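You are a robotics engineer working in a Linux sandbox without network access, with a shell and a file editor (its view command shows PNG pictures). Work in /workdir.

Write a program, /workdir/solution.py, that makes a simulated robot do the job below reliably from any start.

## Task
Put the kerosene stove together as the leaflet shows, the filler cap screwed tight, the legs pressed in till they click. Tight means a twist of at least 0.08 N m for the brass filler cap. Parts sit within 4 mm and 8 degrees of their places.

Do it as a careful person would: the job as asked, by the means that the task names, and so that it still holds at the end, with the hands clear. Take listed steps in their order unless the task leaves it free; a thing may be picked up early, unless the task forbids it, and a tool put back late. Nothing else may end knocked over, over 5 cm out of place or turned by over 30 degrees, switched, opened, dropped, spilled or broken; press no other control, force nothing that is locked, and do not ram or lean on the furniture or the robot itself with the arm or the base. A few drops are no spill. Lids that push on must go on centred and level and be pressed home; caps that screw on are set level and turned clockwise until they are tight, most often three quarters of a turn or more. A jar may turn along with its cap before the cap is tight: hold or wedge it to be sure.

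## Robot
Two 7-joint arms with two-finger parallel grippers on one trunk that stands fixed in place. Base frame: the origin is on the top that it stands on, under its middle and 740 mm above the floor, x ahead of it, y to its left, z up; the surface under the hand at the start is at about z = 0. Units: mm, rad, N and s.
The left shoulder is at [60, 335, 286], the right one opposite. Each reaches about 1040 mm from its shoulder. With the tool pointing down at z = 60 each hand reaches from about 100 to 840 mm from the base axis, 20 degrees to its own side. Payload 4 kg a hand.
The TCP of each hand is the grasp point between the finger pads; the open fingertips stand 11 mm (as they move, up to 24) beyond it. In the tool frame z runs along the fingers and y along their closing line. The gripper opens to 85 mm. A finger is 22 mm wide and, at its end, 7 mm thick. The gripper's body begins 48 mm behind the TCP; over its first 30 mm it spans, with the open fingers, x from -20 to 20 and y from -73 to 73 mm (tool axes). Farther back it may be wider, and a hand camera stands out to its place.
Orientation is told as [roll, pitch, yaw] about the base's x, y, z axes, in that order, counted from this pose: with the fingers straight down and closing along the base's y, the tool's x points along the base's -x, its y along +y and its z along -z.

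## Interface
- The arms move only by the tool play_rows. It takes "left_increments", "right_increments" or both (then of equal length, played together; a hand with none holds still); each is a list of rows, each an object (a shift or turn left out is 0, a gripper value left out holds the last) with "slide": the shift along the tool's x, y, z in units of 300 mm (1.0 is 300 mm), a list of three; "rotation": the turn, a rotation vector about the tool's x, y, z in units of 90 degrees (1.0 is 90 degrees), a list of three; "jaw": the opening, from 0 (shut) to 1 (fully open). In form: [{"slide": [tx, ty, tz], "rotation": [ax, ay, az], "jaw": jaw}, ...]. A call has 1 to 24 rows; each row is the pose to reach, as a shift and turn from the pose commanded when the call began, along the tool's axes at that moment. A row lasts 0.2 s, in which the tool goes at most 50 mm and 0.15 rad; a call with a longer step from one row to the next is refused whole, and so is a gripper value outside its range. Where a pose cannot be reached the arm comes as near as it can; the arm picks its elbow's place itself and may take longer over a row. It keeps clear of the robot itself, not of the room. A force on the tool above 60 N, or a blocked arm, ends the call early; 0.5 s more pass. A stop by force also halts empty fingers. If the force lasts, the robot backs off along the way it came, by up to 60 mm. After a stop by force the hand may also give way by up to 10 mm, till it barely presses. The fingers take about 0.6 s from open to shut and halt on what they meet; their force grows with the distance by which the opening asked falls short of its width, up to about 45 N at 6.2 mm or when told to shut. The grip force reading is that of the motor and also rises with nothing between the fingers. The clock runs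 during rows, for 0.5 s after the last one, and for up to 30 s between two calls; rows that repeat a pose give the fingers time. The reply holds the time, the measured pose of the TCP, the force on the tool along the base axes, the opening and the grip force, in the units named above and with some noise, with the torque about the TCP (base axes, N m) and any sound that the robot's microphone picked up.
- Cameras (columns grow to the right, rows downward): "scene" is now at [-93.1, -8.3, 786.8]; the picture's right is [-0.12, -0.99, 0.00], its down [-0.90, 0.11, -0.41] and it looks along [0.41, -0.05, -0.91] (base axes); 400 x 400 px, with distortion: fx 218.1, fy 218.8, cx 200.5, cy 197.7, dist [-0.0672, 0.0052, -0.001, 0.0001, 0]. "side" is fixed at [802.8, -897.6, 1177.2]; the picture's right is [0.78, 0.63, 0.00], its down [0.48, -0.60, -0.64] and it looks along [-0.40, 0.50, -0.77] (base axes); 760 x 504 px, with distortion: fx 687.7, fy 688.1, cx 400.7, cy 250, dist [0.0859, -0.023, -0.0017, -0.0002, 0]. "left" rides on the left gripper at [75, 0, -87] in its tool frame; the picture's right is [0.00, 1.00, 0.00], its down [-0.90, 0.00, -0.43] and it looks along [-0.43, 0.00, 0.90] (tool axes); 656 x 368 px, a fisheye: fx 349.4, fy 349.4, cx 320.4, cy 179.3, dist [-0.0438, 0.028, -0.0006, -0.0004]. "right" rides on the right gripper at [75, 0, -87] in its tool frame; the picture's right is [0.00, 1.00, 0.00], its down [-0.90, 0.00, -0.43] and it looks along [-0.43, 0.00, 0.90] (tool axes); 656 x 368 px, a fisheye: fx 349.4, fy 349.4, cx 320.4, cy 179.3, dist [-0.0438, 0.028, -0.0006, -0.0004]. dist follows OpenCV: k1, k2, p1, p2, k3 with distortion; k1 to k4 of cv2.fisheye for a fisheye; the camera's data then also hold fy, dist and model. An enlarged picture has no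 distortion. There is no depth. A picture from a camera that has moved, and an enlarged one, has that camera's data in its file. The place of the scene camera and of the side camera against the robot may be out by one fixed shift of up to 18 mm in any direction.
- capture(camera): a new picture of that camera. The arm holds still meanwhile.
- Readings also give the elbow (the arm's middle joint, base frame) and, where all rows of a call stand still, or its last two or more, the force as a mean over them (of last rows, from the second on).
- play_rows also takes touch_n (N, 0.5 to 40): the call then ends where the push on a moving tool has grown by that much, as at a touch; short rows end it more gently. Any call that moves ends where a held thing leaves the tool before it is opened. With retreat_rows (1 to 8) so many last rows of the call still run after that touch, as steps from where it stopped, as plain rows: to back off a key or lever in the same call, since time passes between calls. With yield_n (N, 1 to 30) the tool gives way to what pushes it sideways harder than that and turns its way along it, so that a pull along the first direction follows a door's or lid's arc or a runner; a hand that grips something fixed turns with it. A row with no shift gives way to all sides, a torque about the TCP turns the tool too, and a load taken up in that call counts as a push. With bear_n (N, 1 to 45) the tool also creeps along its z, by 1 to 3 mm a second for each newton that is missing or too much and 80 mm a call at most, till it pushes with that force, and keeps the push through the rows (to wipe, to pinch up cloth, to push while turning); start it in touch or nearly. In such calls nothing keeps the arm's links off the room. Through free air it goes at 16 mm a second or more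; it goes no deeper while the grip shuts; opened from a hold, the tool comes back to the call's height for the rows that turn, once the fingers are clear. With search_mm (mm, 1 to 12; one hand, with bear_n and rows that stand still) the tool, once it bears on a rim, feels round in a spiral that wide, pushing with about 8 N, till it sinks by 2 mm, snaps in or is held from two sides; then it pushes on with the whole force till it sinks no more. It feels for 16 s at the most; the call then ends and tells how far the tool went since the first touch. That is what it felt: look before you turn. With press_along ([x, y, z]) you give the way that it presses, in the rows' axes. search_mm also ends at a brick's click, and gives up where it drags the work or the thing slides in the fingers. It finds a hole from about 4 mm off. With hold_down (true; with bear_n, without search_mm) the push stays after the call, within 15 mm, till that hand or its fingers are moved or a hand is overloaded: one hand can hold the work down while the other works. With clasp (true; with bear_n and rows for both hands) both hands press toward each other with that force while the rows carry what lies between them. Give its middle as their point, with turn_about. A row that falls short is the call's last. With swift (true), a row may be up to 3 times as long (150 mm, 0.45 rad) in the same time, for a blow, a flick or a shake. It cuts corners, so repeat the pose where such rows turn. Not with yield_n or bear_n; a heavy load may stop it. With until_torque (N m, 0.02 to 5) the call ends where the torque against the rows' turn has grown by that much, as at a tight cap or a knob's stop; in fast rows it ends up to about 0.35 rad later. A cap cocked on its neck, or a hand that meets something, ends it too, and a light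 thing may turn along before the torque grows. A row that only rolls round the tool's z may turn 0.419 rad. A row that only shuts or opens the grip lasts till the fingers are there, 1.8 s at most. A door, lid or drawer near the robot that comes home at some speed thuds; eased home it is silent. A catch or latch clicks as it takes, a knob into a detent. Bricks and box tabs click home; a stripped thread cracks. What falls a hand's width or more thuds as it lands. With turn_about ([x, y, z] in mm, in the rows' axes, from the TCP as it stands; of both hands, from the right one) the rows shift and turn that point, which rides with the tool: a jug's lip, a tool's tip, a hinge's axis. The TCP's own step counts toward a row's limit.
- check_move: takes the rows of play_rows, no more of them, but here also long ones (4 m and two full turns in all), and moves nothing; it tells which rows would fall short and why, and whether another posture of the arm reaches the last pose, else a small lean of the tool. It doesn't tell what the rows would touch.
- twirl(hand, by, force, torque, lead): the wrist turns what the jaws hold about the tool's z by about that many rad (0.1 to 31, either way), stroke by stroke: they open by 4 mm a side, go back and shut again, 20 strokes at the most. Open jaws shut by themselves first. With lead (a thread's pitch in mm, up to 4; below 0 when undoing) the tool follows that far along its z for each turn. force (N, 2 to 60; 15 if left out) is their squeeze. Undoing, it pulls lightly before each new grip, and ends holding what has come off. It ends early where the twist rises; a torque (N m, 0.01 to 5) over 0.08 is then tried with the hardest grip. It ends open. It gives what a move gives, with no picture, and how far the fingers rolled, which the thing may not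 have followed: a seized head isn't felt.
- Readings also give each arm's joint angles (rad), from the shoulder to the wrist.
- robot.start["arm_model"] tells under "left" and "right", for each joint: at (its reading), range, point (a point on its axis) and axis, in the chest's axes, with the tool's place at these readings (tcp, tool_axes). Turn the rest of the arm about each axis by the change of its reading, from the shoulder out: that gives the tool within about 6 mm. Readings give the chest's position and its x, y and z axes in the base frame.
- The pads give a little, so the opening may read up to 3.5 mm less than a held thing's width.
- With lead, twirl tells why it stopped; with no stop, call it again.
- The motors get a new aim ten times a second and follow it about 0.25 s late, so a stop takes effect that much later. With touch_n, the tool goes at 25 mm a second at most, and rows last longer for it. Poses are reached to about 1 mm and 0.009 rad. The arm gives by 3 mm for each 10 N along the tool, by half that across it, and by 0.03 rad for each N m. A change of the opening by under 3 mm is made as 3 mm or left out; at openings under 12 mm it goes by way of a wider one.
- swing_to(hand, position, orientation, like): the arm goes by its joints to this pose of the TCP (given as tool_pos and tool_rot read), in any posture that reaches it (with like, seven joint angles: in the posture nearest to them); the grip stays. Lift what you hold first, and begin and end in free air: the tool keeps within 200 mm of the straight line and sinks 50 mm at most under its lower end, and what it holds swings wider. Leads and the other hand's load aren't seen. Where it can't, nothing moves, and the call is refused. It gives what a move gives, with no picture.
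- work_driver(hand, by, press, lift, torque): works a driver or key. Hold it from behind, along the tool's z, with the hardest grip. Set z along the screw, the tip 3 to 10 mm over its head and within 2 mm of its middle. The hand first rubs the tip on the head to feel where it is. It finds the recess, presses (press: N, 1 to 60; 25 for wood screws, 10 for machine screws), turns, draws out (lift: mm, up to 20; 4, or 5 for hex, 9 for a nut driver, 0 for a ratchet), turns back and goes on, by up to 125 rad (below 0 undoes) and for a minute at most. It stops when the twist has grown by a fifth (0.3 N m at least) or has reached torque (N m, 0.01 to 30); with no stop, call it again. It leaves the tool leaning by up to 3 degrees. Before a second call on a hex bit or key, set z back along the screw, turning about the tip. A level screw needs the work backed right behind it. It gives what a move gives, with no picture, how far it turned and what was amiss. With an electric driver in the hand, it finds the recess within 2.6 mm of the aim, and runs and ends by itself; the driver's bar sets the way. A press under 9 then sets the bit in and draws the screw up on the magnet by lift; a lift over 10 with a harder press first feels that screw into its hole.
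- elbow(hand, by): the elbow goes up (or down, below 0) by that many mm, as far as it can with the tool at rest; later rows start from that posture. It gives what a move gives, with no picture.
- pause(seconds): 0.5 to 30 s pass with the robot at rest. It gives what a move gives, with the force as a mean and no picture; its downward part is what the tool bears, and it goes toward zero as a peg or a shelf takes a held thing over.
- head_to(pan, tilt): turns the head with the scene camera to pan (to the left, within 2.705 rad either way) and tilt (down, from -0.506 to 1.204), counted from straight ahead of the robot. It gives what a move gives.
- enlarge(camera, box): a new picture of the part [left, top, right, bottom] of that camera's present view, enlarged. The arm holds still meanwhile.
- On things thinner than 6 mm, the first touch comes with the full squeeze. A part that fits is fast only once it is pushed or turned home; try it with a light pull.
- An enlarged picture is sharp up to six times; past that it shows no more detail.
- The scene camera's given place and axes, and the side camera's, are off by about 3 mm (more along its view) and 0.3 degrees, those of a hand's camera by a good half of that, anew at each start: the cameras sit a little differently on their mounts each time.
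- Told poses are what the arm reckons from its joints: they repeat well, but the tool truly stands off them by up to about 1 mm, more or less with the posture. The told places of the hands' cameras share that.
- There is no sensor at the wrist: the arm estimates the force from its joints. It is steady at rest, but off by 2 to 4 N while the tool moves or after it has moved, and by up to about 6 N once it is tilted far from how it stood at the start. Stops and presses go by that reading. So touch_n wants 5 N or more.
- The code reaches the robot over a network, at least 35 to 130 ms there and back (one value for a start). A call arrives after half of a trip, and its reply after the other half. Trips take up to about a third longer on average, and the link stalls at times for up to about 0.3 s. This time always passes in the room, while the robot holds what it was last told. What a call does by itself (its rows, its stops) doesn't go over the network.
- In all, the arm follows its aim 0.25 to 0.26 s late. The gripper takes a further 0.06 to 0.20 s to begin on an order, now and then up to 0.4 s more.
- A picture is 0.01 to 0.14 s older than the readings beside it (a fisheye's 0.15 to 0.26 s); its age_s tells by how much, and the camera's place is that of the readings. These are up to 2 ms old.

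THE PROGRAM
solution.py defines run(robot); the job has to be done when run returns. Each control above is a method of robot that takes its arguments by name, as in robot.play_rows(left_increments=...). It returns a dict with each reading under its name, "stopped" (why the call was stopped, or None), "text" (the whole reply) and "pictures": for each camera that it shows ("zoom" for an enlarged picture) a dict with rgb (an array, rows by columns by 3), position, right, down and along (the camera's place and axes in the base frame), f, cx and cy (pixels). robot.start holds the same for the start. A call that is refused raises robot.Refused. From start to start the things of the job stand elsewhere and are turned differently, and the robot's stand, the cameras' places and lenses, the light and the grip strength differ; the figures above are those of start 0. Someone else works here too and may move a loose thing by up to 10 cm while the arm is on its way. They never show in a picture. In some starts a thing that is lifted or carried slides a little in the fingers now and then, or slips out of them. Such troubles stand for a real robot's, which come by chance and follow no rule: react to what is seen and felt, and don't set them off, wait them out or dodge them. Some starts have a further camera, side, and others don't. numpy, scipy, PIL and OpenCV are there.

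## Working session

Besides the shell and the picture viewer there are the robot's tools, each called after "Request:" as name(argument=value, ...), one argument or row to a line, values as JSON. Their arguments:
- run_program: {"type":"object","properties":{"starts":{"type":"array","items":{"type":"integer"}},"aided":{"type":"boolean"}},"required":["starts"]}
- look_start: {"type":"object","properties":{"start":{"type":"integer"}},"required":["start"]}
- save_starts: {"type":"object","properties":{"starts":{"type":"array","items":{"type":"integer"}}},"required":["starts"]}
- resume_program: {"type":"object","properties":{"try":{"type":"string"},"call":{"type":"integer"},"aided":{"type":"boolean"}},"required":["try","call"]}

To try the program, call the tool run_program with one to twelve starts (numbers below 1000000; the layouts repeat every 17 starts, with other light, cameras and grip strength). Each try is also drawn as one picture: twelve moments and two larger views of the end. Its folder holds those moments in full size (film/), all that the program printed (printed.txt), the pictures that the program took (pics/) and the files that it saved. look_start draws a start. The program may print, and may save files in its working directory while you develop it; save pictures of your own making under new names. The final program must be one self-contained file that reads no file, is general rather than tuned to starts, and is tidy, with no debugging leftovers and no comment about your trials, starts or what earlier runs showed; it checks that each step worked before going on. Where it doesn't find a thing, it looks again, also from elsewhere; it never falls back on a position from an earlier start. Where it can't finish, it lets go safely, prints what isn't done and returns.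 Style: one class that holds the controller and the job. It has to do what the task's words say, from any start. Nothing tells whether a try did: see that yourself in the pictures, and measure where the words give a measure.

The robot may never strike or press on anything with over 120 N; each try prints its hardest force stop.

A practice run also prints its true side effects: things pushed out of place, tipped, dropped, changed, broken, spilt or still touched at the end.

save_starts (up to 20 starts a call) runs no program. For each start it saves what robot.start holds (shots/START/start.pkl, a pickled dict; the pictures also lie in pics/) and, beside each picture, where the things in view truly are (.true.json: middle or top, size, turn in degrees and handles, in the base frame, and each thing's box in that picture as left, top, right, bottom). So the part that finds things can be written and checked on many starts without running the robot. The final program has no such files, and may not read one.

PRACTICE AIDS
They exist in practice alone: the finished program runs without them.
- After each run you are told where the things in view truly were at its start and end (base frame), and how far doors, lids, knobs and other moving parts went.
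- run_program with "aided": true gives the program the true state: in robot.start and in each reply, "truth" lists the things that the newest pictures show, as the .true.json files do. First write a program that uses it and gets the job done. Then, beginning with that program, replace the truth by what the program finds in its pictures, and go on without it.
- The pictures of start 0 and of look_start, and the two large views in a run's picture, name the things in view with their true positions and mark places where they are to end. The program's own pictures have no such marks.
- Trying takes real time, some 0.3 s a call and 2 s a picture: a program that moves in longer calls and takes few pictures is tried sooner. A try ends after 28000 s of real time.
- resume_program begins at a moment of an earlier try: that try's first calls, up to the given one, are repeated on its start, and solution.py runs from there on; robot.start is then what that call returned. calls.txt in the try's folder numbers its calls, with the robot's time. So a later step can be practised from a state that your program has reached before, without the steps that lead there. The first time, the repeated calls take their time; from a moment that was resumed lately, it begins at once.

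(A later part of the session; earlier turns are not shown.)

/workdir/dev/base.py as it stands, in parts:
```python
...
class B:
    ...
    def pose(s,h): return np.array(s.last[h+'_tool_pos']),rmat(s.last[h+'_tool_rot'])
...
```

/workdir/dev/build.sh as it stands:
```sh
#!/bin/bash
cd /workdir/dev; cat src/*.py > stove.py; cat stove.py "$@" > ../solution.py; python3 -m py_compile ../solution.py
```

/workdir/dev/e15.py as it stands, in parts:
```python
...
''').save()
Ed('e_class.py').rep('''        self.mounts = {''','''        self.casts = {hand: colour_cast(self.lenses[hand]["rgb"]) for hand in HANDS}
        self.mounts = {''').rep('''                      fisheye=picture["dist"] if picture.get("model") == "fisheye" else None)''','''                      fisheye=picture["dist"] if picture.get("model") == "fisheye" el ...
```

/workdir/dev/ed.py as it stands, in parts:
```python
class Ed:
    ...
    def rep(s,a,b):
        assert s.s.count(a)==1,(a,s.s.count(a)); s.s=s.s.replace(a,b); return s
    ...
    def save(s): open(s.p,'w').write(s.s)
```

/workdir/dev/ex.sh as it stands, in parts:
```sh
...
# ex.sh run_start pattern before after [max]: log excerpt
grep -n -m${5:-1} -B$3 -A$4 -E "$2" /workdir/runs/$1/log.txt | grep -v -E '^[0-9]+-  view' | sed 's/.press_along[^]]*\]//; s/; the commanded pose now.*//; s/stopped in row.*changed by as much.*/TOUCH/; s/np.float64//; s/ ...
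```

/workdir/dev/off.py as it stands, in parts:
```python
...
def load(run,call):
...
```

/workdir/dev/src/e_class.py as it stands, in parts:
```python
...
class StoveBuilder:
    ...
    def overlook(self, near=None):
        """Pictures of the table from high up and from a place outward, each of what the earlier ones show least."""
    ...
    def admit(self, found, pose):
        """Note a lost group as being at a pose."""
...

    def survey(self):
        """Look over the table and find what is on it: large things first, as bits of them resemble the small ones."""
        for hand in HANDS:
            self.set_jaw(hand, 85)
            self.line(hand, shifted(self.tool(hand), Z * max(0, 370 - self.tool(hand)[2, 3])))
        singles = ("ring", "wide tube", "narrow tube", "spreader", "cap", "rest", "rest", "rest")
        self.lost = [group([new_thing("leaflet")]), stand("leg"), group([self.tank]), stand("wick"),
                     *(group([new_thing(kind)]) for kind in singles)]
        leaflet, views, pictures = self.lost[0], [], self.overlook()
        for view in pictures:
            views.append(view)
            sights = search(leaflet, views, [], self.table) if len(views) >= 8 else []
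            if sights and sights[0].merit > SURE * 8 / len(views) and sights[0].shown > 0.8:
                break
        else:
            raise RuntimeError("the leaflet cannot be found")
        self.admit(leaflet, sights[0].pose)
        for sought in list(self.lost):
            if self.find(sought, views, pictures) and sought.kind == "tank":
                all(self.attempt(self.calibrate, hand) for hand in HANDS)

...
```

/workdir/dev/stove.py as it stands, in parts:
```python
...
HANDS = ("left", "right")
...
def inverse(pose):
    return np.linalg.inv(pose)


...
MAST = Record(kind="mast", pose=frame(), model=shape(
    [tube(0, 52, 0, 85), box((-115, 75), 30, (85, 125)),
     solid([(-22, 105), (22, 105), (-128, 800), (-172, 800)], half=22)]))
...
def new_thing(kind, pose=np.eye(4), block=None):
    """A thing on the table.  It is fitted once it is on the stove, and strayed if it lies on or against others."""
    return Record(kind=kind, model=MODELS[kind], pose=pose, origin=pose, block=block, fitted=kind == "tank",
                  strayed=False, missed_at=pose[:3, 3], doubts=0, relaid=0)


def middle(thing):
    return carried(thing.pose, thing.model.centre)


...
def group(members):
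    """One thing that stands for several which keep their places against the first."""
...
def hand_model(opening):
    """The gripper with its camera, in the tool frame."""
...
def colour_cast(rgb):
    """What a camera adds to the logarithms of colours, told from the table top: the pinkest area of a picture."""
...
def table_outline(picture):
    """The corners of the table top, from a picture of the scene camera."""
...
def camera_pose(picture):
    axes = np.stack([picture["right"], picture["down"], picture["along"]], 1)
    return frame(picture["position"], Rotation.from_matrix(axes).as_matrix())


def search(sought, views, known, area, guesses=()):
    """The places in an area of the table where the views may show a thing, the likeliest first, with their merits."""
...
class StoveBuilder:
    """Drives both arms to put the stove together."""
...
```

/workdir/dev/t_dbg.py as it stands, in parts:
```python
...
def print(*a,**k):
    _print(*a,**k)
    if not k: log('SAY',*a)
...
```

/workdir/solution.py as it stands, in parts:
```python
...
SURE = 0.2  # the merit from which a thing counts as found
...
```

```bash
cd /workdir/dev; ./build.sh; awk 'length>120' ../solution.py; python3 unused.py | grep -v nodoc; cp ../solution.py final_067.py; rm -rf src_067; cp -r src src_067; md5sum ../solution.py; diff final_064.py final_067.py; grep -n "Record(rgb\|Record(\*\*vars(view" ../solution.py
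```

```text
attrs never read {'favoured'}
bcd01cb6654190016f1aa47183a1cdd4  ../solution.py
23a24
> PINK = np.log([178, 132, 118], dtype=np.float32)  # the table top in a picture without a colour cast
606c607,622
< def table_pixels(rgb):
---
> def log_colours(rgb, blur):
>     return np.log(cv2.GaussianBlur(rgb, (0, 0), blur).astype(np.float32) + 4)
> 
> 
> def colour_cast(rgb):
>     """What a camera adds to the logarithms of colours, told from the table top: the pinkest area of a picture."""
>     logs = log_colours(rgb, 1.5)[rgb.max(2) < 248]
>     hues = (logs - logs[:, 1:2])[logs[:, 0] >= np.percentile(logs[:, 0], 40)]
>     table = hues.sum(1) >= np.percentile(hues.sum(1), 90)
>     for _ in range(4):
>         away = np.abs(hues - np.median(hues[table], axis=0)).max(1)
>         table = away < away.min() + 0.06
>     return np.median(hues[table], axis=0) - (PINK - PINK[1])
> 
> 
> def table_pixels(rgb, cast):
608c624
<     red, green, blue = np.moveaxis(np.log(cv2.GaussianBlur(rgb, (0, 0), 1.0).astype(np.float32) + 4), -1, 0)
---
>     red, green, blue = np.moveaxis(log_colours(rgb, 1.0) - cast, -1, 0)
615,617c631,632
<     logs = np.log(cv2.GaussianBlur(view.rgb, (0, 0), 0.6).astype(np.float32) + 4)
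<     table = table_pixels(view.rgb)
<     reference = np.median(logs[table], axis=0) if table.mean() > 0.02 else np.log([180, 128, 118], dtype=np.float32)
---
>     logs, table = log_colours(view.rgb, 0.6), table_pixels(view.rgb, view.cast)
>     reference = np.median(logs[table], axis=0) if table.mean() > 0.02 else PINK + view.cast
725c740,741
<     mask = cv2.morphologyEx(table_pixels(picture["rgb"]).astype(np.uint8), cv2.MORPH_OPEN, np.ones((5, 5), np.uint8))
---
>     mask = table_pixels(picture["rgb"], colour_cast(picture["rgb"])).astype(np.uint8)
>     mask = cv2.morphologyEx(mask, cv2.MORPH_OPEN, np.ones((5, 5), np.uint8))
1106a1123
>         self.casts = {hand: colour_cast(self.lenses[hand]["rgb"]) for hand in HANDS}
1140c1157
<         except (RuntimeError, ValueError, LookupError, self.robot.Refused) as trouble:
---
>         except (RuntimeError, ValueError, LookupError, cv2.error, self.robot.Refused) as trouble:
1392c1409
<                       fisheye=picture["dist"] if picture.get("model") == "fisheye" else None)
---
>                       fisheye=picture["dist"] if picture.get("model") == "fisheye" else None, cast=self.casts[hand])
1406:        return Record(rgb=cv2.resize(picture["rgb"], None, fx=scale, fy=scale, interpolation=cv2.INTER_AREA),
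```

Request:
run_program(
  starts=[161,1055,1021,1046,1019,1006],
)

```text
start 161: the program ran to its end; ended at 1325 s after 697 calls; force stops 0; side effects: none; picture: runs/070_start161/film.png
truly, at the start (base frame, mm): stiff wick middle [103.0, 250.0, 33.0], turned -74.0 degrees; stiff wick middle [142.0, 261.0, 33.0], turned -74.0 degrees; stiff wick middle [114.0, 212.0, 33.0], turned -74.0 degrees; stiff wick middle [153.0, 223.0, 33.0], turned -74.0 degrees; stiff wick middle [125.0, 174.0, 33.0], turned -74.0 degrees; stiff wick middle [164.0, 185.0, 33.0], turned -74.0 degrees; narrow flame tube middle [413.0, 212.0, 40.0], turned 69.0 degrees; brass flame spreader middle [248.0, 500.0, 13.0], turned 113.0 degrees; wide flame tube middle [402.0, 384.0, 44.0], turned -47.0 degrees; stove top ring middle [377.0, -207.0, 8.0], turned -90.0 degrees; iron pot rest middle [227.0, -326.0, 15.0], turned 128.0 degrees; iron pot rest middle [386.0, -450.0, 15.0], turned -13.0 degrees; iron pot rest middle [295.0, -440.0, 15.0], turned 16.0 degrees; brass filler cap middle [179.0, 398.0, 9.0], turned -131.0 degrees; stove leg middle [216.0, -149.0, 74.0], turned -107.0 degrees; stove leg middle [203.0, -192.0, 74.0], turned -107.0 degrees
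truly, at the end (base frame, mm): stiff wick middle [322.0, 11.0, 79.0], turned -61.0 degrees; stiff wick middle [292.0, -7.0, 79.0], turned 30.0 degrees; stiff wick middle [263.0, 10.0, 79.0], turned -104.0 degrees; stiff wick middle [263.0, 44.0, 79.0], turned -90.0 degrees; stiff wick middle [292.0, 62.0, 79.0], turned -104.0 degrees; stiff wick middle [321.0, 45.0, 79.0], turned -102.0 degrees; narrow flame tube middle [292.0, 26.0, 119.0], turned 39.0 degrees; brass flame spreader middle [292.0, 26.0, 165.0], turned 110.0 degrees; wide flame tube middle [292.0, 26.0, 123.0], turned -107.0 degrees; stove top ring middle [292.0, 27.0, 184.0], turned -89.0 degrees; iron pot rest middle [322.0, 79.0, 197.0], turned 61.0 degrees; iron pot rest middle [323.0, -24.0, 197.0], turned -60.0 degrees; iron pot rest middle [232.0, 27.0, 197.0], turned -180.0 degrees; brass filler cap middle [206.0, 27.0, 59.0], turned -75.0 degrees; stove leg middle [367.0, 28.0, 120.0], turned 30.0 degrees; stove leg middle [254.0, 92.0, 120.0], turned 76.0 degrees
the spreader slipped out of the left hand
the spreader is not where it was
The stove is together.

start 1055: the program ran to its end; ended at 1364 s after 689 calls; force stops 0; side effects: none; picture: runs/070_start1055/film.png
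truly, at the start (base frame, mm): stiff wick middle [139.0, 103.0, 33.0], turned -84.0 degrees; stiff wick middle [179.0, 107.0, 33.0], turned -84.0 degrees; stiff wick middle [143.0, 64.0, 33.0], turned -84.0 degrees; stiff wick middle [183.0, 68.0, 33.0], turned -84.0 degrees; stiff wick middle [147.0, 24.0, 33.0], turned -84.0 degrees; stiff wick middle [187.0, 28.0, 33.0], turned -84.0 degrees; narrow flame tube middle [542.0, -4.0, 40.0], turned 2.0 degrees; brass flame spreader middle [266.0, 200.0, 13.0], turned 157.0 degrees; wide flame tube middle [392.0, 159.0, 44.0], turned -120.0 degrees; stove top ring middle [377.0, -348.0, 8.0], turned -90.0 degrees; iron pot rest middle [131.0, -476.0, 15.0], turned -8.0 degrees; iron pot rest middle [195.0, -562.0, 15.0], turned -132.0 degrees; iron pot rest middle [314.0, -585.0, 15.0], turned 49.0 degrees; brass filler cap middle [43.0, 215.0, 9.0], turned 166.0 degrees; stove leg middle [136.0, -270.0, 74.0], turned -56.0 degrees; stove leg middle [161.0, -307.0, 74.0], turned -56.0 degrees
truly, at the end (base frame, mm): stiff wick middle [321.0, -130.0, 79.0], turned -126.0 degrees; stiff wick middle [291.0, -147.0, 79.0], turned -126.0 degrees; stiff wick middle [262.0, -129.0, 79.0], turned -126.0 degrees; stiff wick middle [262.0, -96.0, 79.0], turned -100.0 degrees; stiff wick middle [291.0, -79.0, 79.0], turned -120.0 degrees; stiff wick middle [321.0, -97.0, 79.0], turned -106.0 degrees; narrow flame tube middle [292.0, -114.0, 119.0], turned -29.0 degrees; brass flame spreader middle [292.0, -113.0, 165.0], turned 126.0 degrees; wide flame tube middle [293.0, -113.0, 123.0], turned -60.0 degrees; stove top ring middle [291.0, -113.0, 184.0], turned -90.0 degrees; iron pot rest middle [322.0, -61.0, 197.0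], turned 60.0 degrees; iron pot rest middle [231.0, -113.0, 197.0], turned 179.0 degrees; iron pot rest middle [322.0, -166.0, 197.0], turned -60.0 degrees; brass filler cap middle [205.0, -112.0, 59.0], turned -86.0 degrees; stove leg middle [366.0, -114.0, 120.0], turned -106.0 degrees; stove leg middle [254.0, -48.0, 120.0], turned -1.0 degrees
the cap is not where it was
The stove is together.

start 1021: the program ran to its end; ended at 1209 s after 636 calls; force stops 0; side effects: none; picture: runs/070_start1021/film.png
truly, at the start (base frame, mm): stiff wick middle [139.0, 103.0, 33.0], turned -84.0 degrees; stiff wick middle [179.0, 107.0, 33.0], turned -84.0 degrees; stiff wick middle [143.0, 64.0, 33.0], turned -84.0 degrees; stiff wick middle [183.0, 68.0, 33.0], turned -84.0 degrees; stiff wick middle [147.0, 24.0, 33.0], turned -84.0 degrees; stiff wick middle [187.0, 28.0, 33.0], turned -84.0 degrees; narrow flame tube middle [542.0, -4.0, 40.0], turned 2.0 degrees; brass flame spreader middle [266.0, 200.0, 13.0], turned 157.0 degrees; wide flame tube middle [392.0, 159.0, 44.0], turned -120.0 degrees; stove top ring middle [377.0, -348.0, 8.0], turned -90.0 degrees; iron pot rest middle [131.0, -476.0, 15.0], turned -8.0 degrees; iron pot rest middle [195.0, -562.0, 15.0], turned -132.0 degrees; iron pot rest middle [314.0, -585.0, 15.0], turned 49.0 degrees; brass filler cap middle [43.0, 215.0, 9.0], turned 166.0 degrees; stove leg middle [136.0, -270.0, 74.0], turned -56.0 degrees; stove leg middle [161.0, -307.0, 74.0], turned -56.0 degrees
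truly, at the end (base frame, mm): stiff wick middle [320.0, -130.0, 79.0], turned -126.0 degrees; stiff wick middle [291.0, -147.0, 79.0], turned -126.0 degrees; stiff wick middle [262.0, -129.0, 79.0], turned -126.0 degrees; stiff wick middle [263.0, -95.0, 79.0], turned -111.0 degrees; stiff wick middle [293.0, -78.0, 79.0], turned -105.0 degrees; stiff wick middle [322.0, -96.0, 79.0], turned -106.0 degrees; narrow flame tube middle [292.0, -113.0, 119.0], turned -29.0 degrees; brass flame spreader middle [292.0, -113.0, 165.0], turned 126.0 degrees; wide flame tube middle [293.0, -113.0, 123.0], turned -92.0 degrees; stove top ring middle [292.0, -113.0, 184.0], turned -91.0 degrees; iron pot rest middle [322.0, -60.0, 197.0], turned 58.0 degrees; iron pot rest middle [231.0, -111.0, 197.0], turned 179.0 degrees; iron pot rest middle [321.0, -165.0, 197.0], turned -61.0 degrees; brass filler cap middle [206.0, -111.0, 59.0], turned -102.0 degrees; stove leg middle [367.0, -114.0, 120.0], turned -106.0 degrees; stove leg middle [255.0, -47.0, 120.0], turned 0.0 degrees
The stove is together.

start 1046: the program ran to its end; ended at 1377 s after 751 calls; force stops 0; side effects: none; picture: runs/070_start1046/film.png
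truly, at the start (base frame, mm): stiff wick middle [280.0, 306.0, 33.0], turned -110.0 degrees; stiff wick middle [317.0, 292.0, 33.0], turned -110.0 degrees; stiff wick middle [266.0, 269.0, 33.0], turned -110.0 degrees; stiff wick middle [303.0, 255.0, 33.0], turned -110.0 degrees; stiff wick middle [252.0, 231.0, 33.0], turned -110.0 degrees; stiff wick middle [289.0, 217.0, 33.0], turned -110.0 degrees; narrow flame tube middle [318.0, 422.0, 40.0], turned 163.0 degrees; brass flame spreader middle [451.0, 390.0, 13.0], turned 71.0 degrees; wide flame tube middle [533.0, 204.0, 44.0], turned -140.0 degrees; stove top ring middle [377.0, -207.0, 8.0], turned -90.0 degrees; iron pot rest middle [155.0, -222.0, 15.0], turned 145.0 degrees; iron pot rest middle [145.0, -86.0, 15.0], turned 112.0 degrees; iron pot rest middle [228.0, -440.0, 15.0], turned -134.0 degrees; brass filler cap middle [140.0, 359.0, 9.0], turned -18.0 degrees; stove leg middle [235.0, -143.0, 74.0], turned -89.0 degrees; stove leg middle [235.0, -188.0, 74.0], turned -89.0 degrees
truly, at the end (base frame, mm): stiff wick middle [320.0, 12.0, 79.0], turned -135.0 degrees; stiff wick middle [291.0, -5.0, 79.0], turned -120.0 degrees; stiff wick middle [261.0, 11.0, 79.0], turned -120.0 degrees; stiff wick middle [261.0, 45.0, 79.0], turned -120.0 degrees; stiff wick middle [291.0, 62.0, 79.0], turned -120.0 degrees; stiff wick middle [320.0, 45.0, 79.0], turned -121.0 degrees; narrow flame tube middle [292.0, 28.0, 119.0], turned 89.0 degrees; brass flame spreader middle [293.0, 28.0, 165.0], turned 14.0 degrees; wide flame tube middle [292.0, 28.0, 123.0], turned -170.0 degrees; stove top ring middle [291.0, 28.0, 184.0], turned -91.0 degrees; iron pot rest middle [231.0, 29.0, 197.0],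 turned 179.0 degrees; iron pot rest middle [321.0, 80.0, 197.0], turned 59.0 degrees; iron pot rest middle [320.0, -24.0, 197.0], turned -60.0 degrees; brass filler cap middle [205.0, 28.0, 59.0], turned -30.0 degrees; stove leg middle [366.0, 28.0, 120.0], turned -14.0 degrees; stove leg middle [254.0, 93.0, 120.0], turned 76.0 degrees
the right hand fell short
the spreader is not where it was
The stove is together.

start 1019: the program ran to its end; ended at 1266 s after 696 calls; force stops 0; side effects: none; picture: runs/070_start1019/film.png
truly, at the start (base frame, mm): stiff wick middle [230.0, 282.0, 33.0], turned -87.0 degrees; stiff wick middle [270.0, 285.0, 33.0], turned -87.0 degrees; stiff wick middle [232.0, 242.0, 33.0], turned -87.0 degrees; stiff wick middle [272.0, 245.0, 33.0], turned -87.0 degrees; stiff wick middle [234.0, 202.0, 33.0], turned -87.0 degrees; stiff wick middle [274.0, 205.0, 33.0], turned -87.0 degrees; narrow flame tube middle [519.0, 123.0, 40.0], turned -114.0 degrees; brass flame spreader middle [393.0, 425.0, 13.0], turned 81.0 degrees; wide flame tube middle [473.0, 310.0, 44.0], turned 27.0 degrees; stove top ring middle [412.0, -242.0, 8.0], turned -90.0 degrees; iron pot rest middle [168.0, -260.0, 15.0], turned -73.0 degrees; iron pot rest middle [281.0, -447.0, 15.0], turned -94.0 degrees; iron pot rest middle [251.0, -365.0, 15.0], turned 28.0 degrees; brass filler cap middle [294.0, 399.0, 9.0], turned 21.0 degrees; stove leg middle [145.0, -134.0, 74.0], turned -106.0 degrees; stove leg middle [133.0, -177.0, 74.0], turned -106.0 degrees
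truly, at the end (base frame, mm): stiff wick middle [357.0, -24.0, 79.0], turned -120.0 degrees; stiff wick middle [327.0, -41.0, 79.0], turned -105.0 degrees; stiff wick middle [298.0, -25.0, 79.0], turned -70.0 degrees; stiff wick middle [298.0, 10.0, 79.0], turned -105.0 degrees; stiff wick middle [327.0, 27.0, 79.0], turned -105.0 degrees; stiff wick middle [356.0, 9.0, 79.0], turned -80.0 degrees; narrow flame tube middle [328.0, -8.0, 119.0], turned -117.0 degrees; brass flame spreader middle [329.0, -8.0, 165.0], turned 26.0 degrees; wide flame tube middle [327.0, -7.0, 123.0], turned -45.0 degrees; stove top ring middle [327.0, -7.0, 184.0], turned -90.0 degrees; iron pot rest middle [357.0, 45.0, 197.0], turned 60.0 degrees; iron pot rest middle [358.0, -59.0, 197.0], turned -59.0 degrees; iron pot rest middle [267.0, -8.0, 197.0], turned -180.0 degrees; brass filler cap middle [241.0, -7.0, 59.0], turned 124.0 degrees; stove leg middle [402.0, -8.0, 120.0], turned -150.0 degrees; stove leg middle [290.0, 57.0, 120.0], turned -46.0 degrees
the spreader slipped out of the left hand
the wide tube slipped out of the left hand
The stove is together.

start 1006: the program ran to its end; ended at 97 s after 46 calls; force stops 0; side effects: none; picture: runs/070_start1006/film.png
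truly, at the start (base frame, mm): stiff wick middle [256.0, -245.0, 33.0], turned -20.0 degrees; stiff wick middle [269.0, -208.0, 33.0], turned -20.0 degrees; stiff wick middle [293.0, -259.0, 33.0], turned -20.0 degrees; stiff wick middle [307.0, -221.0, 33.0], turned -20.0 degrees; stiff wick middle [331.0, -273.0, 33.0], turned -20.0 degrees; stiff wick middle [344.0, -235.0, 33.0], turned -20.0 degrees; narrow flame tube middle [34.0, 165.0, 40.0], turned 87.0 degrees; brass flame spreader middle [49.0, -102.0, 13.0], turned 8.0 degrees; wide flame tube middle [190.0, 1.0, 44.0], turned 101.0 degrees; stove top ring middle [702.0, 23.0, 8.0], turned 0.0 degrees; iron pot rest middle [851.0, -84.0, 15.0], turned 44.0 degrees; iron pot rest middle [756.0, -254.0, 15.0], turned -149.0 degrees; iron pot rest middle [901.0, -263.0, 15.0], turned -52.0 degrees; brass filler cap middle [331.0, 147.0, 9.0], turned 111.0 degrees; stove leg middle [578.0, -205.0, 74.0], turned -28.0 degrees; stove leg middle [618.0, -226.0, 74.0], turned -28.0 degrees
truly, at the end (base frame, mm): stiff wick middle [256.0, -245.0, 33.0], turned -20.0 degrees; stiff wick middle [269.0, -208.0, 33.0], turned -20.0 degrees; stiff wick middle [293.0, -259.0, 33.0], turned -20.0 degrees; stiff wick middle [307.0, -221.0, 33.0], turned -20.0 degrees; stiff wick middle [331.0, -273.0, 33.0], turned -20.0 degrees; stiff wick middle [344.0, -235.0, 33.0], turned -20.0 degrees; narrow flame tube middle [34.0, 165.0, 40.0], turned 87.0 degrees; brass flame spreader middle [49.0, -102.0, 13.0], turned 8.0 degrees; wide flame tube middle [190.0, 1.0, 44.0], turned 101.0 degrees; stove top ring middle [702.0, 23.0, 8.0], turned 0.0 degrees; iron pot rest middle [851.0, -84.0, 15.0], turned 44.0 degrees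; iron pot rest middle [756.0, -254.0, 15.0], turned -149.0 degrees; iron pot rest middle [901.0, -263.0, 15.0], turned -52.0 degrees; brass filler cap middle [331.0, 147.0, 9.0], turned 111.0 degrees; stove leg middle [578.0, -205.0, 74.0], turned -28.0 degrees; stove leg middle [618.0, -226.0, 74.0], turned -28.0 degrees
the leaflet cannot be found
Not done: cap, wick, wick, wick, wick, wick, wick, narrow tube, spreader, wide tube, leg, leg, leg, ring, rest, rest, rest
```

```bash
cd /workdir; ls runs/070_start1006/pics | tr '\n' ' '; python3 - <<'E'
import cv2,numpy as np,glob
fs=sorted(f for f in glob.glob('/workdir/runs/070_start1006/pics/*.png') if 'left' in f or 'right' in f)
ims=[]
for f in fs:
    im=cv2.resize(cv2.imread(f),(492,276),interpolation=cv2.INTER_AREA); cv2.putText(im,f.split('/')[-1][:-4],(5,20),0,0.6,(0,0,255),2); ims.append(im)
ims+=[np.zeros_like(ims[0])]*(-len(ims)%4)
cv2.imwrite('/tmp/m.png',np.vstack([np.hstack(ims[k:k+4]) for k in range(0,len(ims),4)]))
E
sed -n '/^def search(/,/^def core_shown/p' solution.py | head -50; grep -n '"leaflet"' solution.py
```

```text
000_left.json 000_left.png 000_right.json 000_right.png 000_scene.json 000_scene.png 000_side.json 000_side.png 008_left.json 008_left.png 012_left.json 012_left.png 018_left.json 018_left.png 026_right.json 026_right.png 030_right.json 030_right.png 035_right.json 035_right.png 038_left.json 038_left.png 045_left.json 045_left.png 050_right.json 050_right.png 055_left.json 055_left.png 059_right.json 059_right.png def search(sought, views, known, area, guesses=()):
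    """The places in an area of the table where the views may show a thing, the likeliest first, with their merits."""
    model, found, poses = sought.model, [], list(guesses)
    masks = [uncovered(view, known) for view in views]
    shares = [colour_share(view, model.colours) * mask for view, mask in zip(views, masks)]
    for stance in sought.stances:
        poses += likely_poses(model, stance, views, masks, shares, area)
    for pose in poses:
        thing = Record(model=model, pose=pose)
        shown = np.array([core_shown(view, mask, thing) for view, mask in zip(views, masks)])
        showing, thing.shown = [view for view, row in zip(views, shown) if row.mean() > 0.25], shown.any(0).mean()
        if thing.shown > 0.5 and showing:
            freedom = np.vstack([on_table(thing, max(4, model.size / 10), 12 * DEG), freedom_of([3 * Z])])
            thing.support = fit(showing, thing, known, freedom)
            thing.merit = thing.support * colour_match(model, thing.pose[None], views, masks, shares, 60)[0]
            thing.pose = shifted(thing.pose, Z * (pose[2, 3] - thing.pose[2, 3]))
            if gap(carried(thing.pose, model.core), [MAST, *known]) > -2:
                found.append(thing)
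    for view in views:
        view.cache.clear()
    return sorted(found, key=lambda thing: -thing.merit)


def colour_volume(model, views, known, table, centre, radius):
    """Cells in the space over a part of the table that tell how well the views bear out a model's colours there.

    A cell is near 1 where all views that can see it show those colours, near -1 where they do not,
    and lower still inside the known things.  A colour says little where a known thing accounts for it.
    """
    cell, reach = max(3.0, model.size / 24), radius + model.size
    top = max(surface(thing)[:, 2].max() for thing in known) if known else 0.0
    axes = [np.arange(-reach, reach, cell) + centre[0], np.arange(-reach, reach, cell) + centre[1],
            np.arange(-model.size, top + 1.5 * model.size, cell)]
    origin, counts = np.array([axis[0] for axis in axes]), [len(axis) for axis in axes]
    alike = [thing for thing in known if any(thing.kind in MISTAKABLE.get(colour, ()) for colour in model.colours)]
    masks = [uncovered(view, []) for view in views]
    shares = [np.minimum(colour_share(view, model.colours), 0.73 + 0.27 * uncovered(view, alike)) for view in views]

    def places(numbers):
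        return origin + cell * np.stack(np.unravel_index(numbers, counts), 1)

    def judge(numbers):
        points, votes, weights = places(numbers), 0.0, 0.7
        room = gaps(points, known, 0.7 * model.size)
        values = np.where(room < -cell / 2, -3.0, -1.0).astype(np.float32)
        near = (room >= -cell / 2) & (room < 0.7 * model.size) & (outside(table, points) < -10)
        near &= np.linalg.norm((points - centre)[:, :2], axis=1) < radius
        for view, mask, share in zip(views, masks, shares):
            pixels = project(view, points[near])
            shown = within(view, pixels) * lookup(mask, pixels)
303:    "leaflet": shape([solid([(-97, 0), (97, 0), (55, 262)], half=210)], ("pale",), fold=1),
332:MISTAKABLE = {"dark": ("narrow tube", "wide tube"), "cream": ("leaflet", "wick block", "leg block"),
1544:        around = [thing for thing in self.things if thing.kind != "leaflet"
1628:        self.lost = [group([new_thing("leaflet")]), stand("leg"), group([self.tank]), stand("wick"),
```

View /tmp/m.png

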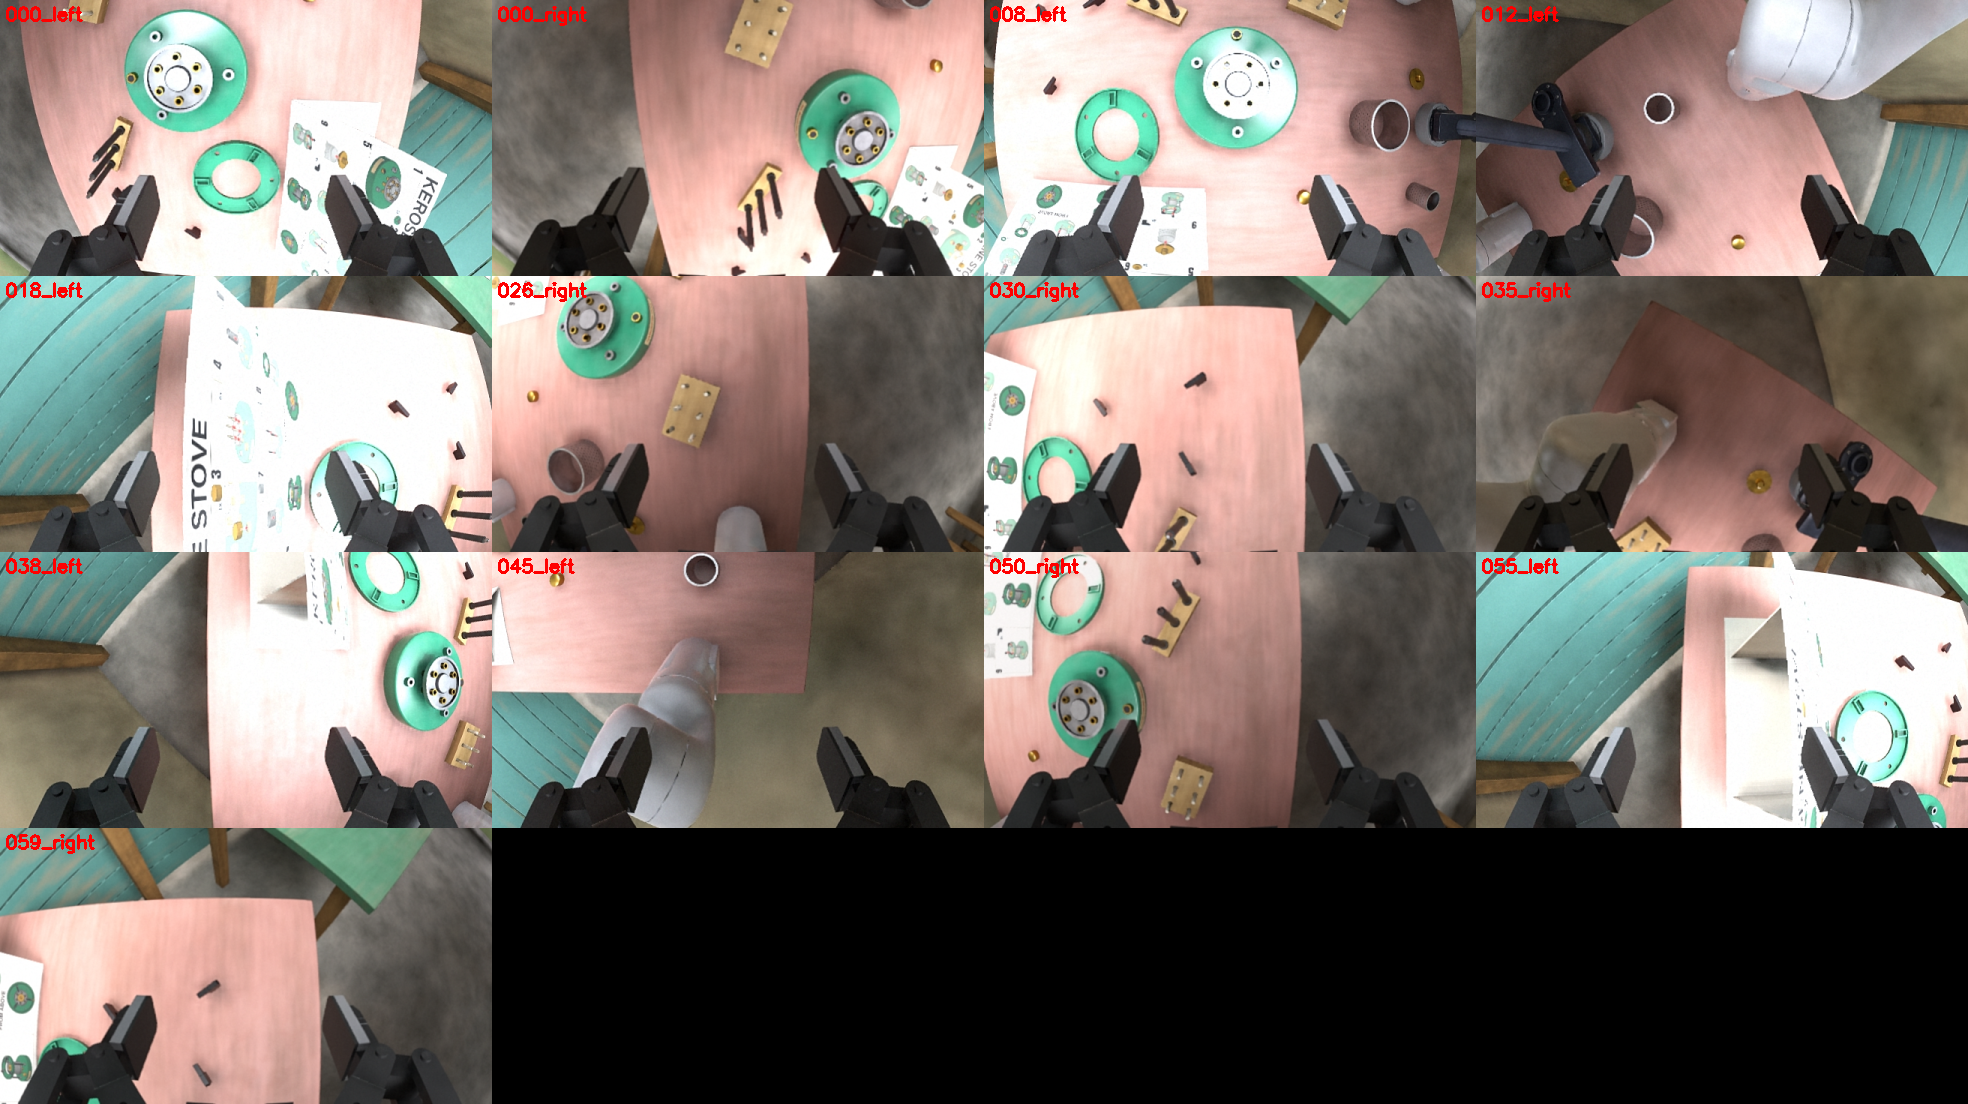

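```bash
cd /workdir/dev; grep -h -A8 '"leaflet"' ../shots/1006/pics/000_scene.true.json | head -20; cat > s1006.py <<'E'
from off import *
import json
def pic(f):
    p=json.load(open(f[:-4]+'.json')); p={k:(np.array(v) if isinstance(v,list) else v) for k,v in p.items()}; p['rgb']=cv2.imread(f)[...,::-1].copy(); return p
def builder(n):
    class R: start=pickle.load(open('/workdir/shots/%d/start.pkl'%n,'rb')); Refused=KeyError
    return StoveBuilder(R())
def hand_view(b,f):
    p=pic(f); hand='left' if 'left' in f else 'right'; tool=camera_pose(p)@inverse(b.mounts[hand])
    robot=[MAST,*[q[0] for q in b.pillars.values()],Record(kind='hand',model=hand_model(85),pose=tool)]
    return Record(rgb=p['rgb'],pose=camera_pose(p),f=p['f'],centre=(p['cx']-.5,p['cy']-.5),robot=robot,cache={},fisheye=p['dist'],cast=b.casts[hand])
def show(ss):
    for s in ss: print('  ',middle(s),round(np.degrees(np.arctan2(s.pose[1,0],s.pose[0,0]))),'merit %.2f support %.2f shown %.2f'%(s.merit,s.support,s.shown))
if __name__=='__main__':
    b=builder(1006); fs=sorted(f for f in glob.glob('/workdir/runs/070_start1006/pics/*.png') if ('left' in f or 'right' in f) and '000_' not in f)
    views=[hand_view(b,f) for f in fs]; L=group([new_thing('leaflet')])
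    for k in (8,11): print(k); show(search(L,views[:k],[],b.table))
    for f,v in zip(fs,views): print(f[-13:]); show(search(L,[v],[],b.table)[:2])
E
OMP_NUM_THREADS=1 python3 s1006.py; python3 -c "
import json;print([t for t in json.load(open('/workdir/shots/1006/pics/000_scene.true.json')) if 'leaflet' in str(t)])" | cut -c1-600
```

```text
8
   [737.14 221.77 131.  ] 91 merit 0.12 support 0.26 shown 0.95
   [514.98  60.93 131.  ] 156 merit 0.04 support 0.12 shown 1.00
   [576.79 217.72 131.  ] 63 merit 0.04 support 0.11 shown 0.95
   [940.2  -62.19 131.  ] -157 merit 0.03 support 0.08 shown 1.00
   [596.7 177.3 131. ] 137 merit 0.02 support 0.10 shown 0.93
11
   [735.37 221.87 131.  ] 90 merit 0.14 support 0.29 shown 1.00
   [681.27 221.72 131.  ] 90 merit 0.08 support 0.19 shown 0.98
   [634.15 222.33 131.  ] 90 merit 0.07 support 0.17 shown 1.00
   [986.92 -60.4  131.  ] 180 merit 0.03 support 0.10 shown 1.00
   [793.68 149.61 131.  ] 33 merit 0.01 support 0.04 shown 1.00
/008_left.png
   [397.26 144.49 131.  ] -86 merit 0.07 support 0.14 shown 0.63
   [392.02 120.66 131.  ] 91 merit 0.05 support 0.17 shown 0.53
/012_left.png
/018_left.png
   [679.74 221.25 131.  ] 90 merit 0.13 support 0.30 shown 0.52
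   [889.54 222.73 131.  ] 90 merit 0.10 support 0.21 shown 0.88
026_right.png
   [440.41 130.96 131.  ] 33 merit 0.07 support 0.15 shown 0.52
   [488.11  66.91 131.  ] -14 merit 0.06 support 0.16 shown 0.70
030_right.png
   [914.06  51.99 131.  ] -147 merit 0.07 support 0.29 shown 0.88
   [731.96  66.51 131.  ] -46 merit 0.06 support 0.35 shown 0.52
035_right.png
/038_left.png
   [484.63 188.31 131.  ] 51 merit 0.09 support 0.21 shown 1.00
   [357.65 307.62 131.  ] 90 merit 0.07 support 0.23 shown 0.63
/045_left.png
   [414.78 302.42 131.  ] -90 merit 0.06 support 0.25 shown 0.68
   [313.87 199.93 131.  ] -56 merit 0.03 support 0.23 shown 0.57
050_right.png
   [723.74  19.64 131.  ] 51 merit 0.07 support 0.21 shown 0.53
   [612.51 107.57 131.  ] 51 merit 0.05 support 0.18 shown 0.57
/055_left.png
   [908.27  -7.69 131.  ] -180 merit 0.08 support 0.21 shown 0.98
   [780.99 251.89 131.  ] 76 merit 0.07 support 0.18 shown 0.88
059_right.png
   [901.56  42.84 131.  ] -155 merit 0.03 support 0.19 shown 0.72
   [835.29  63.35 131.  ] 34 merit 0.02 support 0.06 shown 0.70
[]
```

```bash
cd /workdir/dev; python3 - <<'E'
import json,glob
for n in (1006,3):
  for f in glob.glob('/workdir/shots/%d/pics/*.true.json'%n):
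    d=json.load(open(f)); d=d if isinstance(d,list) else next(v for v in d.values() if isinstance(v,list))
    print(n,f[-20:],[(t.get('centre') or t.get('middle'),t.get('turn')) for t in d if 'leaflet' in t['name']])
E
cat > leaf.py <<'E'
from s1006 import *
for d in sorted(glob.glob('/workdir/runs/0[67]*_start*'))[::-1][int(sys.argv[1])::2][:16]:
    fs=sorted(f for f in glob.glob(d+'/pics/*.png') if ('left' in f[-12:] or 'right' in f[-12:]) and '/000_' not in f)[:8]
    if len(fs)<8: continue
    b=builder(1006)
    b.table=table_outline(pic(d+'/pics/000_scene.png')); b.casts={h:colour_cast(pic(d+'/pics/000_%s.png'%h)['rgb']) for h in HANDS}
    ss=search(group([new_thing('leaflet')]),[hand_view(b,f) for f in fs],[],b.table)
    n=int(d.split('start')[1]); print(n,n%17,middle(ss[0])[:2].round(),'%.2f shown %.2f next'%(ss[0].merit,ss[0].shown),[(round(s.merit,2),int(np.linalg.norm(middle(s)-middle(ss[0])))) for s in ss[1:3]],flush=True)
E
(OMP_NUM_THREADS=1 timeout 150 python3 leaf.py 0 > /tmp/l0.txt 2>&1 &); OMP_NUM_THREADS=1 timeout 150 python3 leaf.py 1 > /tmp/l1.txt 2>&1; sleep 1; cat /tmp/l0.txt /tmp/l1.txt | sed 's/np.float64//g' | sort -k2 -n
```

```text
1006 s/000_side.true.json []
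1006 /000_scene.true.json []
1006 /000_right.true.json []
1006 s/000_left.true.json []
3 s/000_side.true.json []
3 /000_scene.true.json []
3 /000_right.true.json []
3 s/000_left.true.json []
153 0 [ 619. -321.] 0.32 shown 1.00 next [((0.13), 4), ((0.12), 75)]
1021 1 [ 581. -400.] 0.30 shown 1.00 next [((0.13), 75), ((0.11), 2)]
1055 1 [ 579. -405.] 0.17 shown 1.00 next [((0.1), 315), ((0.06), 219)]
154 1 [ 577. -405.] 0.29 shown 1.00 next [((0.16), 40), ((0.05), 79)]
155 2 [ 608. -259.] 0.27 shown 1.00 next [((0.14), 1), ((0.1), 101)]
1006 3 [737. 222.] 0.12 shown 0.95 next [((0.04), 274), ((0.04), 160)]
156 3 [737. 222.] 0.31 shown 0.92 next [((0.19), 17), ((0.19), 88)]
157 4 [ 607. -176.] 0.28 shown 1.00 next [((0.14), 3), ((0.11), 83)]
141 5 [ 618. -177.] 0.28 shown 1.00 next [((0.12), 6), ((0.06), 94)]
158 5 [ 616. -177.] 0.29 shown 1.00 next [((0.21), 1), ((0.14), 113)]
142 6 [ 549. -157.] 0.31 shown 1.00 next [((0.3), 0), ((0.13), 108)]
159 6 [ 548. -158.] 0.30 shown 1.00 next [((0.15), 107), ((0.09), 6)]
143 7 [ 617. -280.] 0.36 shown 0.93 next [((0.18), 2), ((0.13), 79)]
143 7 [ 617. -280.] 0.37 shown 0.92 next [((0.17), 4), ((0.13), 76)]
160 7 [ 617. -279.] 0.28 shown 1.00 next [((0.16), 0), ((0.13), 111)]
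144 8 [ 576. -224.] 0.39 shown 1.00 next [((0.22), 0), ((0.13), 111)]
161 8 [ 578. -223.] 0.24 shown 1.00 next [((0.15), 1), ((0.11), 15)]
1046 9 [ 583. -264.] 0.22 shown 1.00 next [((0.12), 1), ((0.1), 76)]
145 9 [ 581. -264.] 0.34 shown 1.00 next [((0.19), 7), ((0.19), 5)]
162 9 [ 583. -264.] 0.32 shown 1.00 next [((0.2), 17), ((0.18), 6)]
146 10 [ 614. -474.] 0.40 shown 1.00 next [((0.14), 75), ((0.12), 6)]
147 11 [ 647. -299.] 0.26 shown 1.00 next [((0.26), 0), ((0.14), 2)]
148 12 [ 600. -250.] 0.27 shown 1.00 next [((0.14), 5), ((0.09), 101)]
149 13 [ 603. -231.] 0.35 shown 1.00 next [((0.35), 0), ((0.07), 87)]
150 14 [ 609. -273.] 0.24 shown 1.00 next [((0.12), 2), ((0.1), 58)]
151 15 [ 592. -242.] 0.28 shown 1.00 next [((0.17), 1), ((0.1), 114)]
1019 16 [ 636. -239.] 0.27 shown 1.00 next [((0.25), 2), ((0.16), 5)]
152 16 [ 632. -237.] 0.35 shown 1.00 next [((0.27), 1), ((0.15), 33)]
```

```bash
cd /workdir/dev; cat > e17.py <<'E'
from ed import Ed
Ed('e_class.py').rep('''        leaflet, views, pictures = self.lost[0], [], self.overlook()
        for view in pictures:
            views.append(view)
            sights = search(leaflet, views, [], self.table) if len(views) >= 8 else []
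            if sights and sights[0].merit > SURE * 8 / len(views) and sights[0].shown > 0.8:
                break
        else:
            raise RuntimeError("the leaflet cannot be found")
        self.admit(leaflet, sights[0].pose)
        for sought''','''        pictures = self.overlook()
        views = list(islice(pictures, 8))
        self.find_leaflet(self.lost[0], views, pictures)
        for sought''').rep('''    def survey(self):
''','''    def find_leaflet(self, leaflet, views, more):
        """Note the leaflet at its best sight in pictures of the table, taking more while that is faint, as in glare."""
        while True:
            sights = search(leaflet, views, [], self.table)
            merit = sights[0].merit if sights and sights[0].shown > 0.8 else 0.0
            if merit * len(views) > 8 * SURE or not (batch := list(islice(more, 1))):
                break
            views += batch
        if merit < SURE / 3:
            raise RuntimeError("the leaflet cannot be found")
        self.admit(leaflet, sights[0].pose)

    def survey(self):
''').save()
E
python3 e17.py; ./build.sh; awk 'length>120' ../solution.py; python3 unused.py | grep -v nodoc; cp ../solution.py final_071.py; rm -rf src_071; cp -r src src_071; md5sum ../solution.py; diff final_067.py final_071.py
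```

```text
attrs never read {'favoured'}
59a10dc37429d1c351bc94f926bd5b65  ../solution.py
1621a1622,1633
>     def find_leaflet(self, leaflet, views, more):
>         """Note the leaflet at its best sight in pictures of the table, taking more while that is faint, as in glare."""
>         while True:
>             sights = search(leaflet, views, [], self.table)
>             merit = sights[0].merit if sights and sights[0].shown > 0.8 else 0.0
>             if merit * len(views) > 8 * SURE or not (batch := list(islice(more, 1))):
>                 break
>             views += batch
>         if merit < SURE / 3:
>             raise RuntimeError("the leaflet cannot be found")
>         self.admit(leaflet, sights[0].pose)
> 
1630,1638c1642,1644
<         leaflet, views, pictures = self.lost[0], [], self.overlook()
<         for view in pictures:
<             views.append(view)
<             sights = search(leaflet, views, [], self.table) if len(views) >= 8 else []
<             if sights and sights[0].merit > SURE * 8 / len(views) and sights[0].shown > 0.8:
<                 break
<         else:
<             raise RuntimeError("the leaflet cannot be found")
<         self.admit(leaflet, sights[0].pose)
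---
>         pictures = self.overlook()
>         views = list(islice(pictures, 8))
>         self.find_leaflet(self.lost[0], views, pictures)
```

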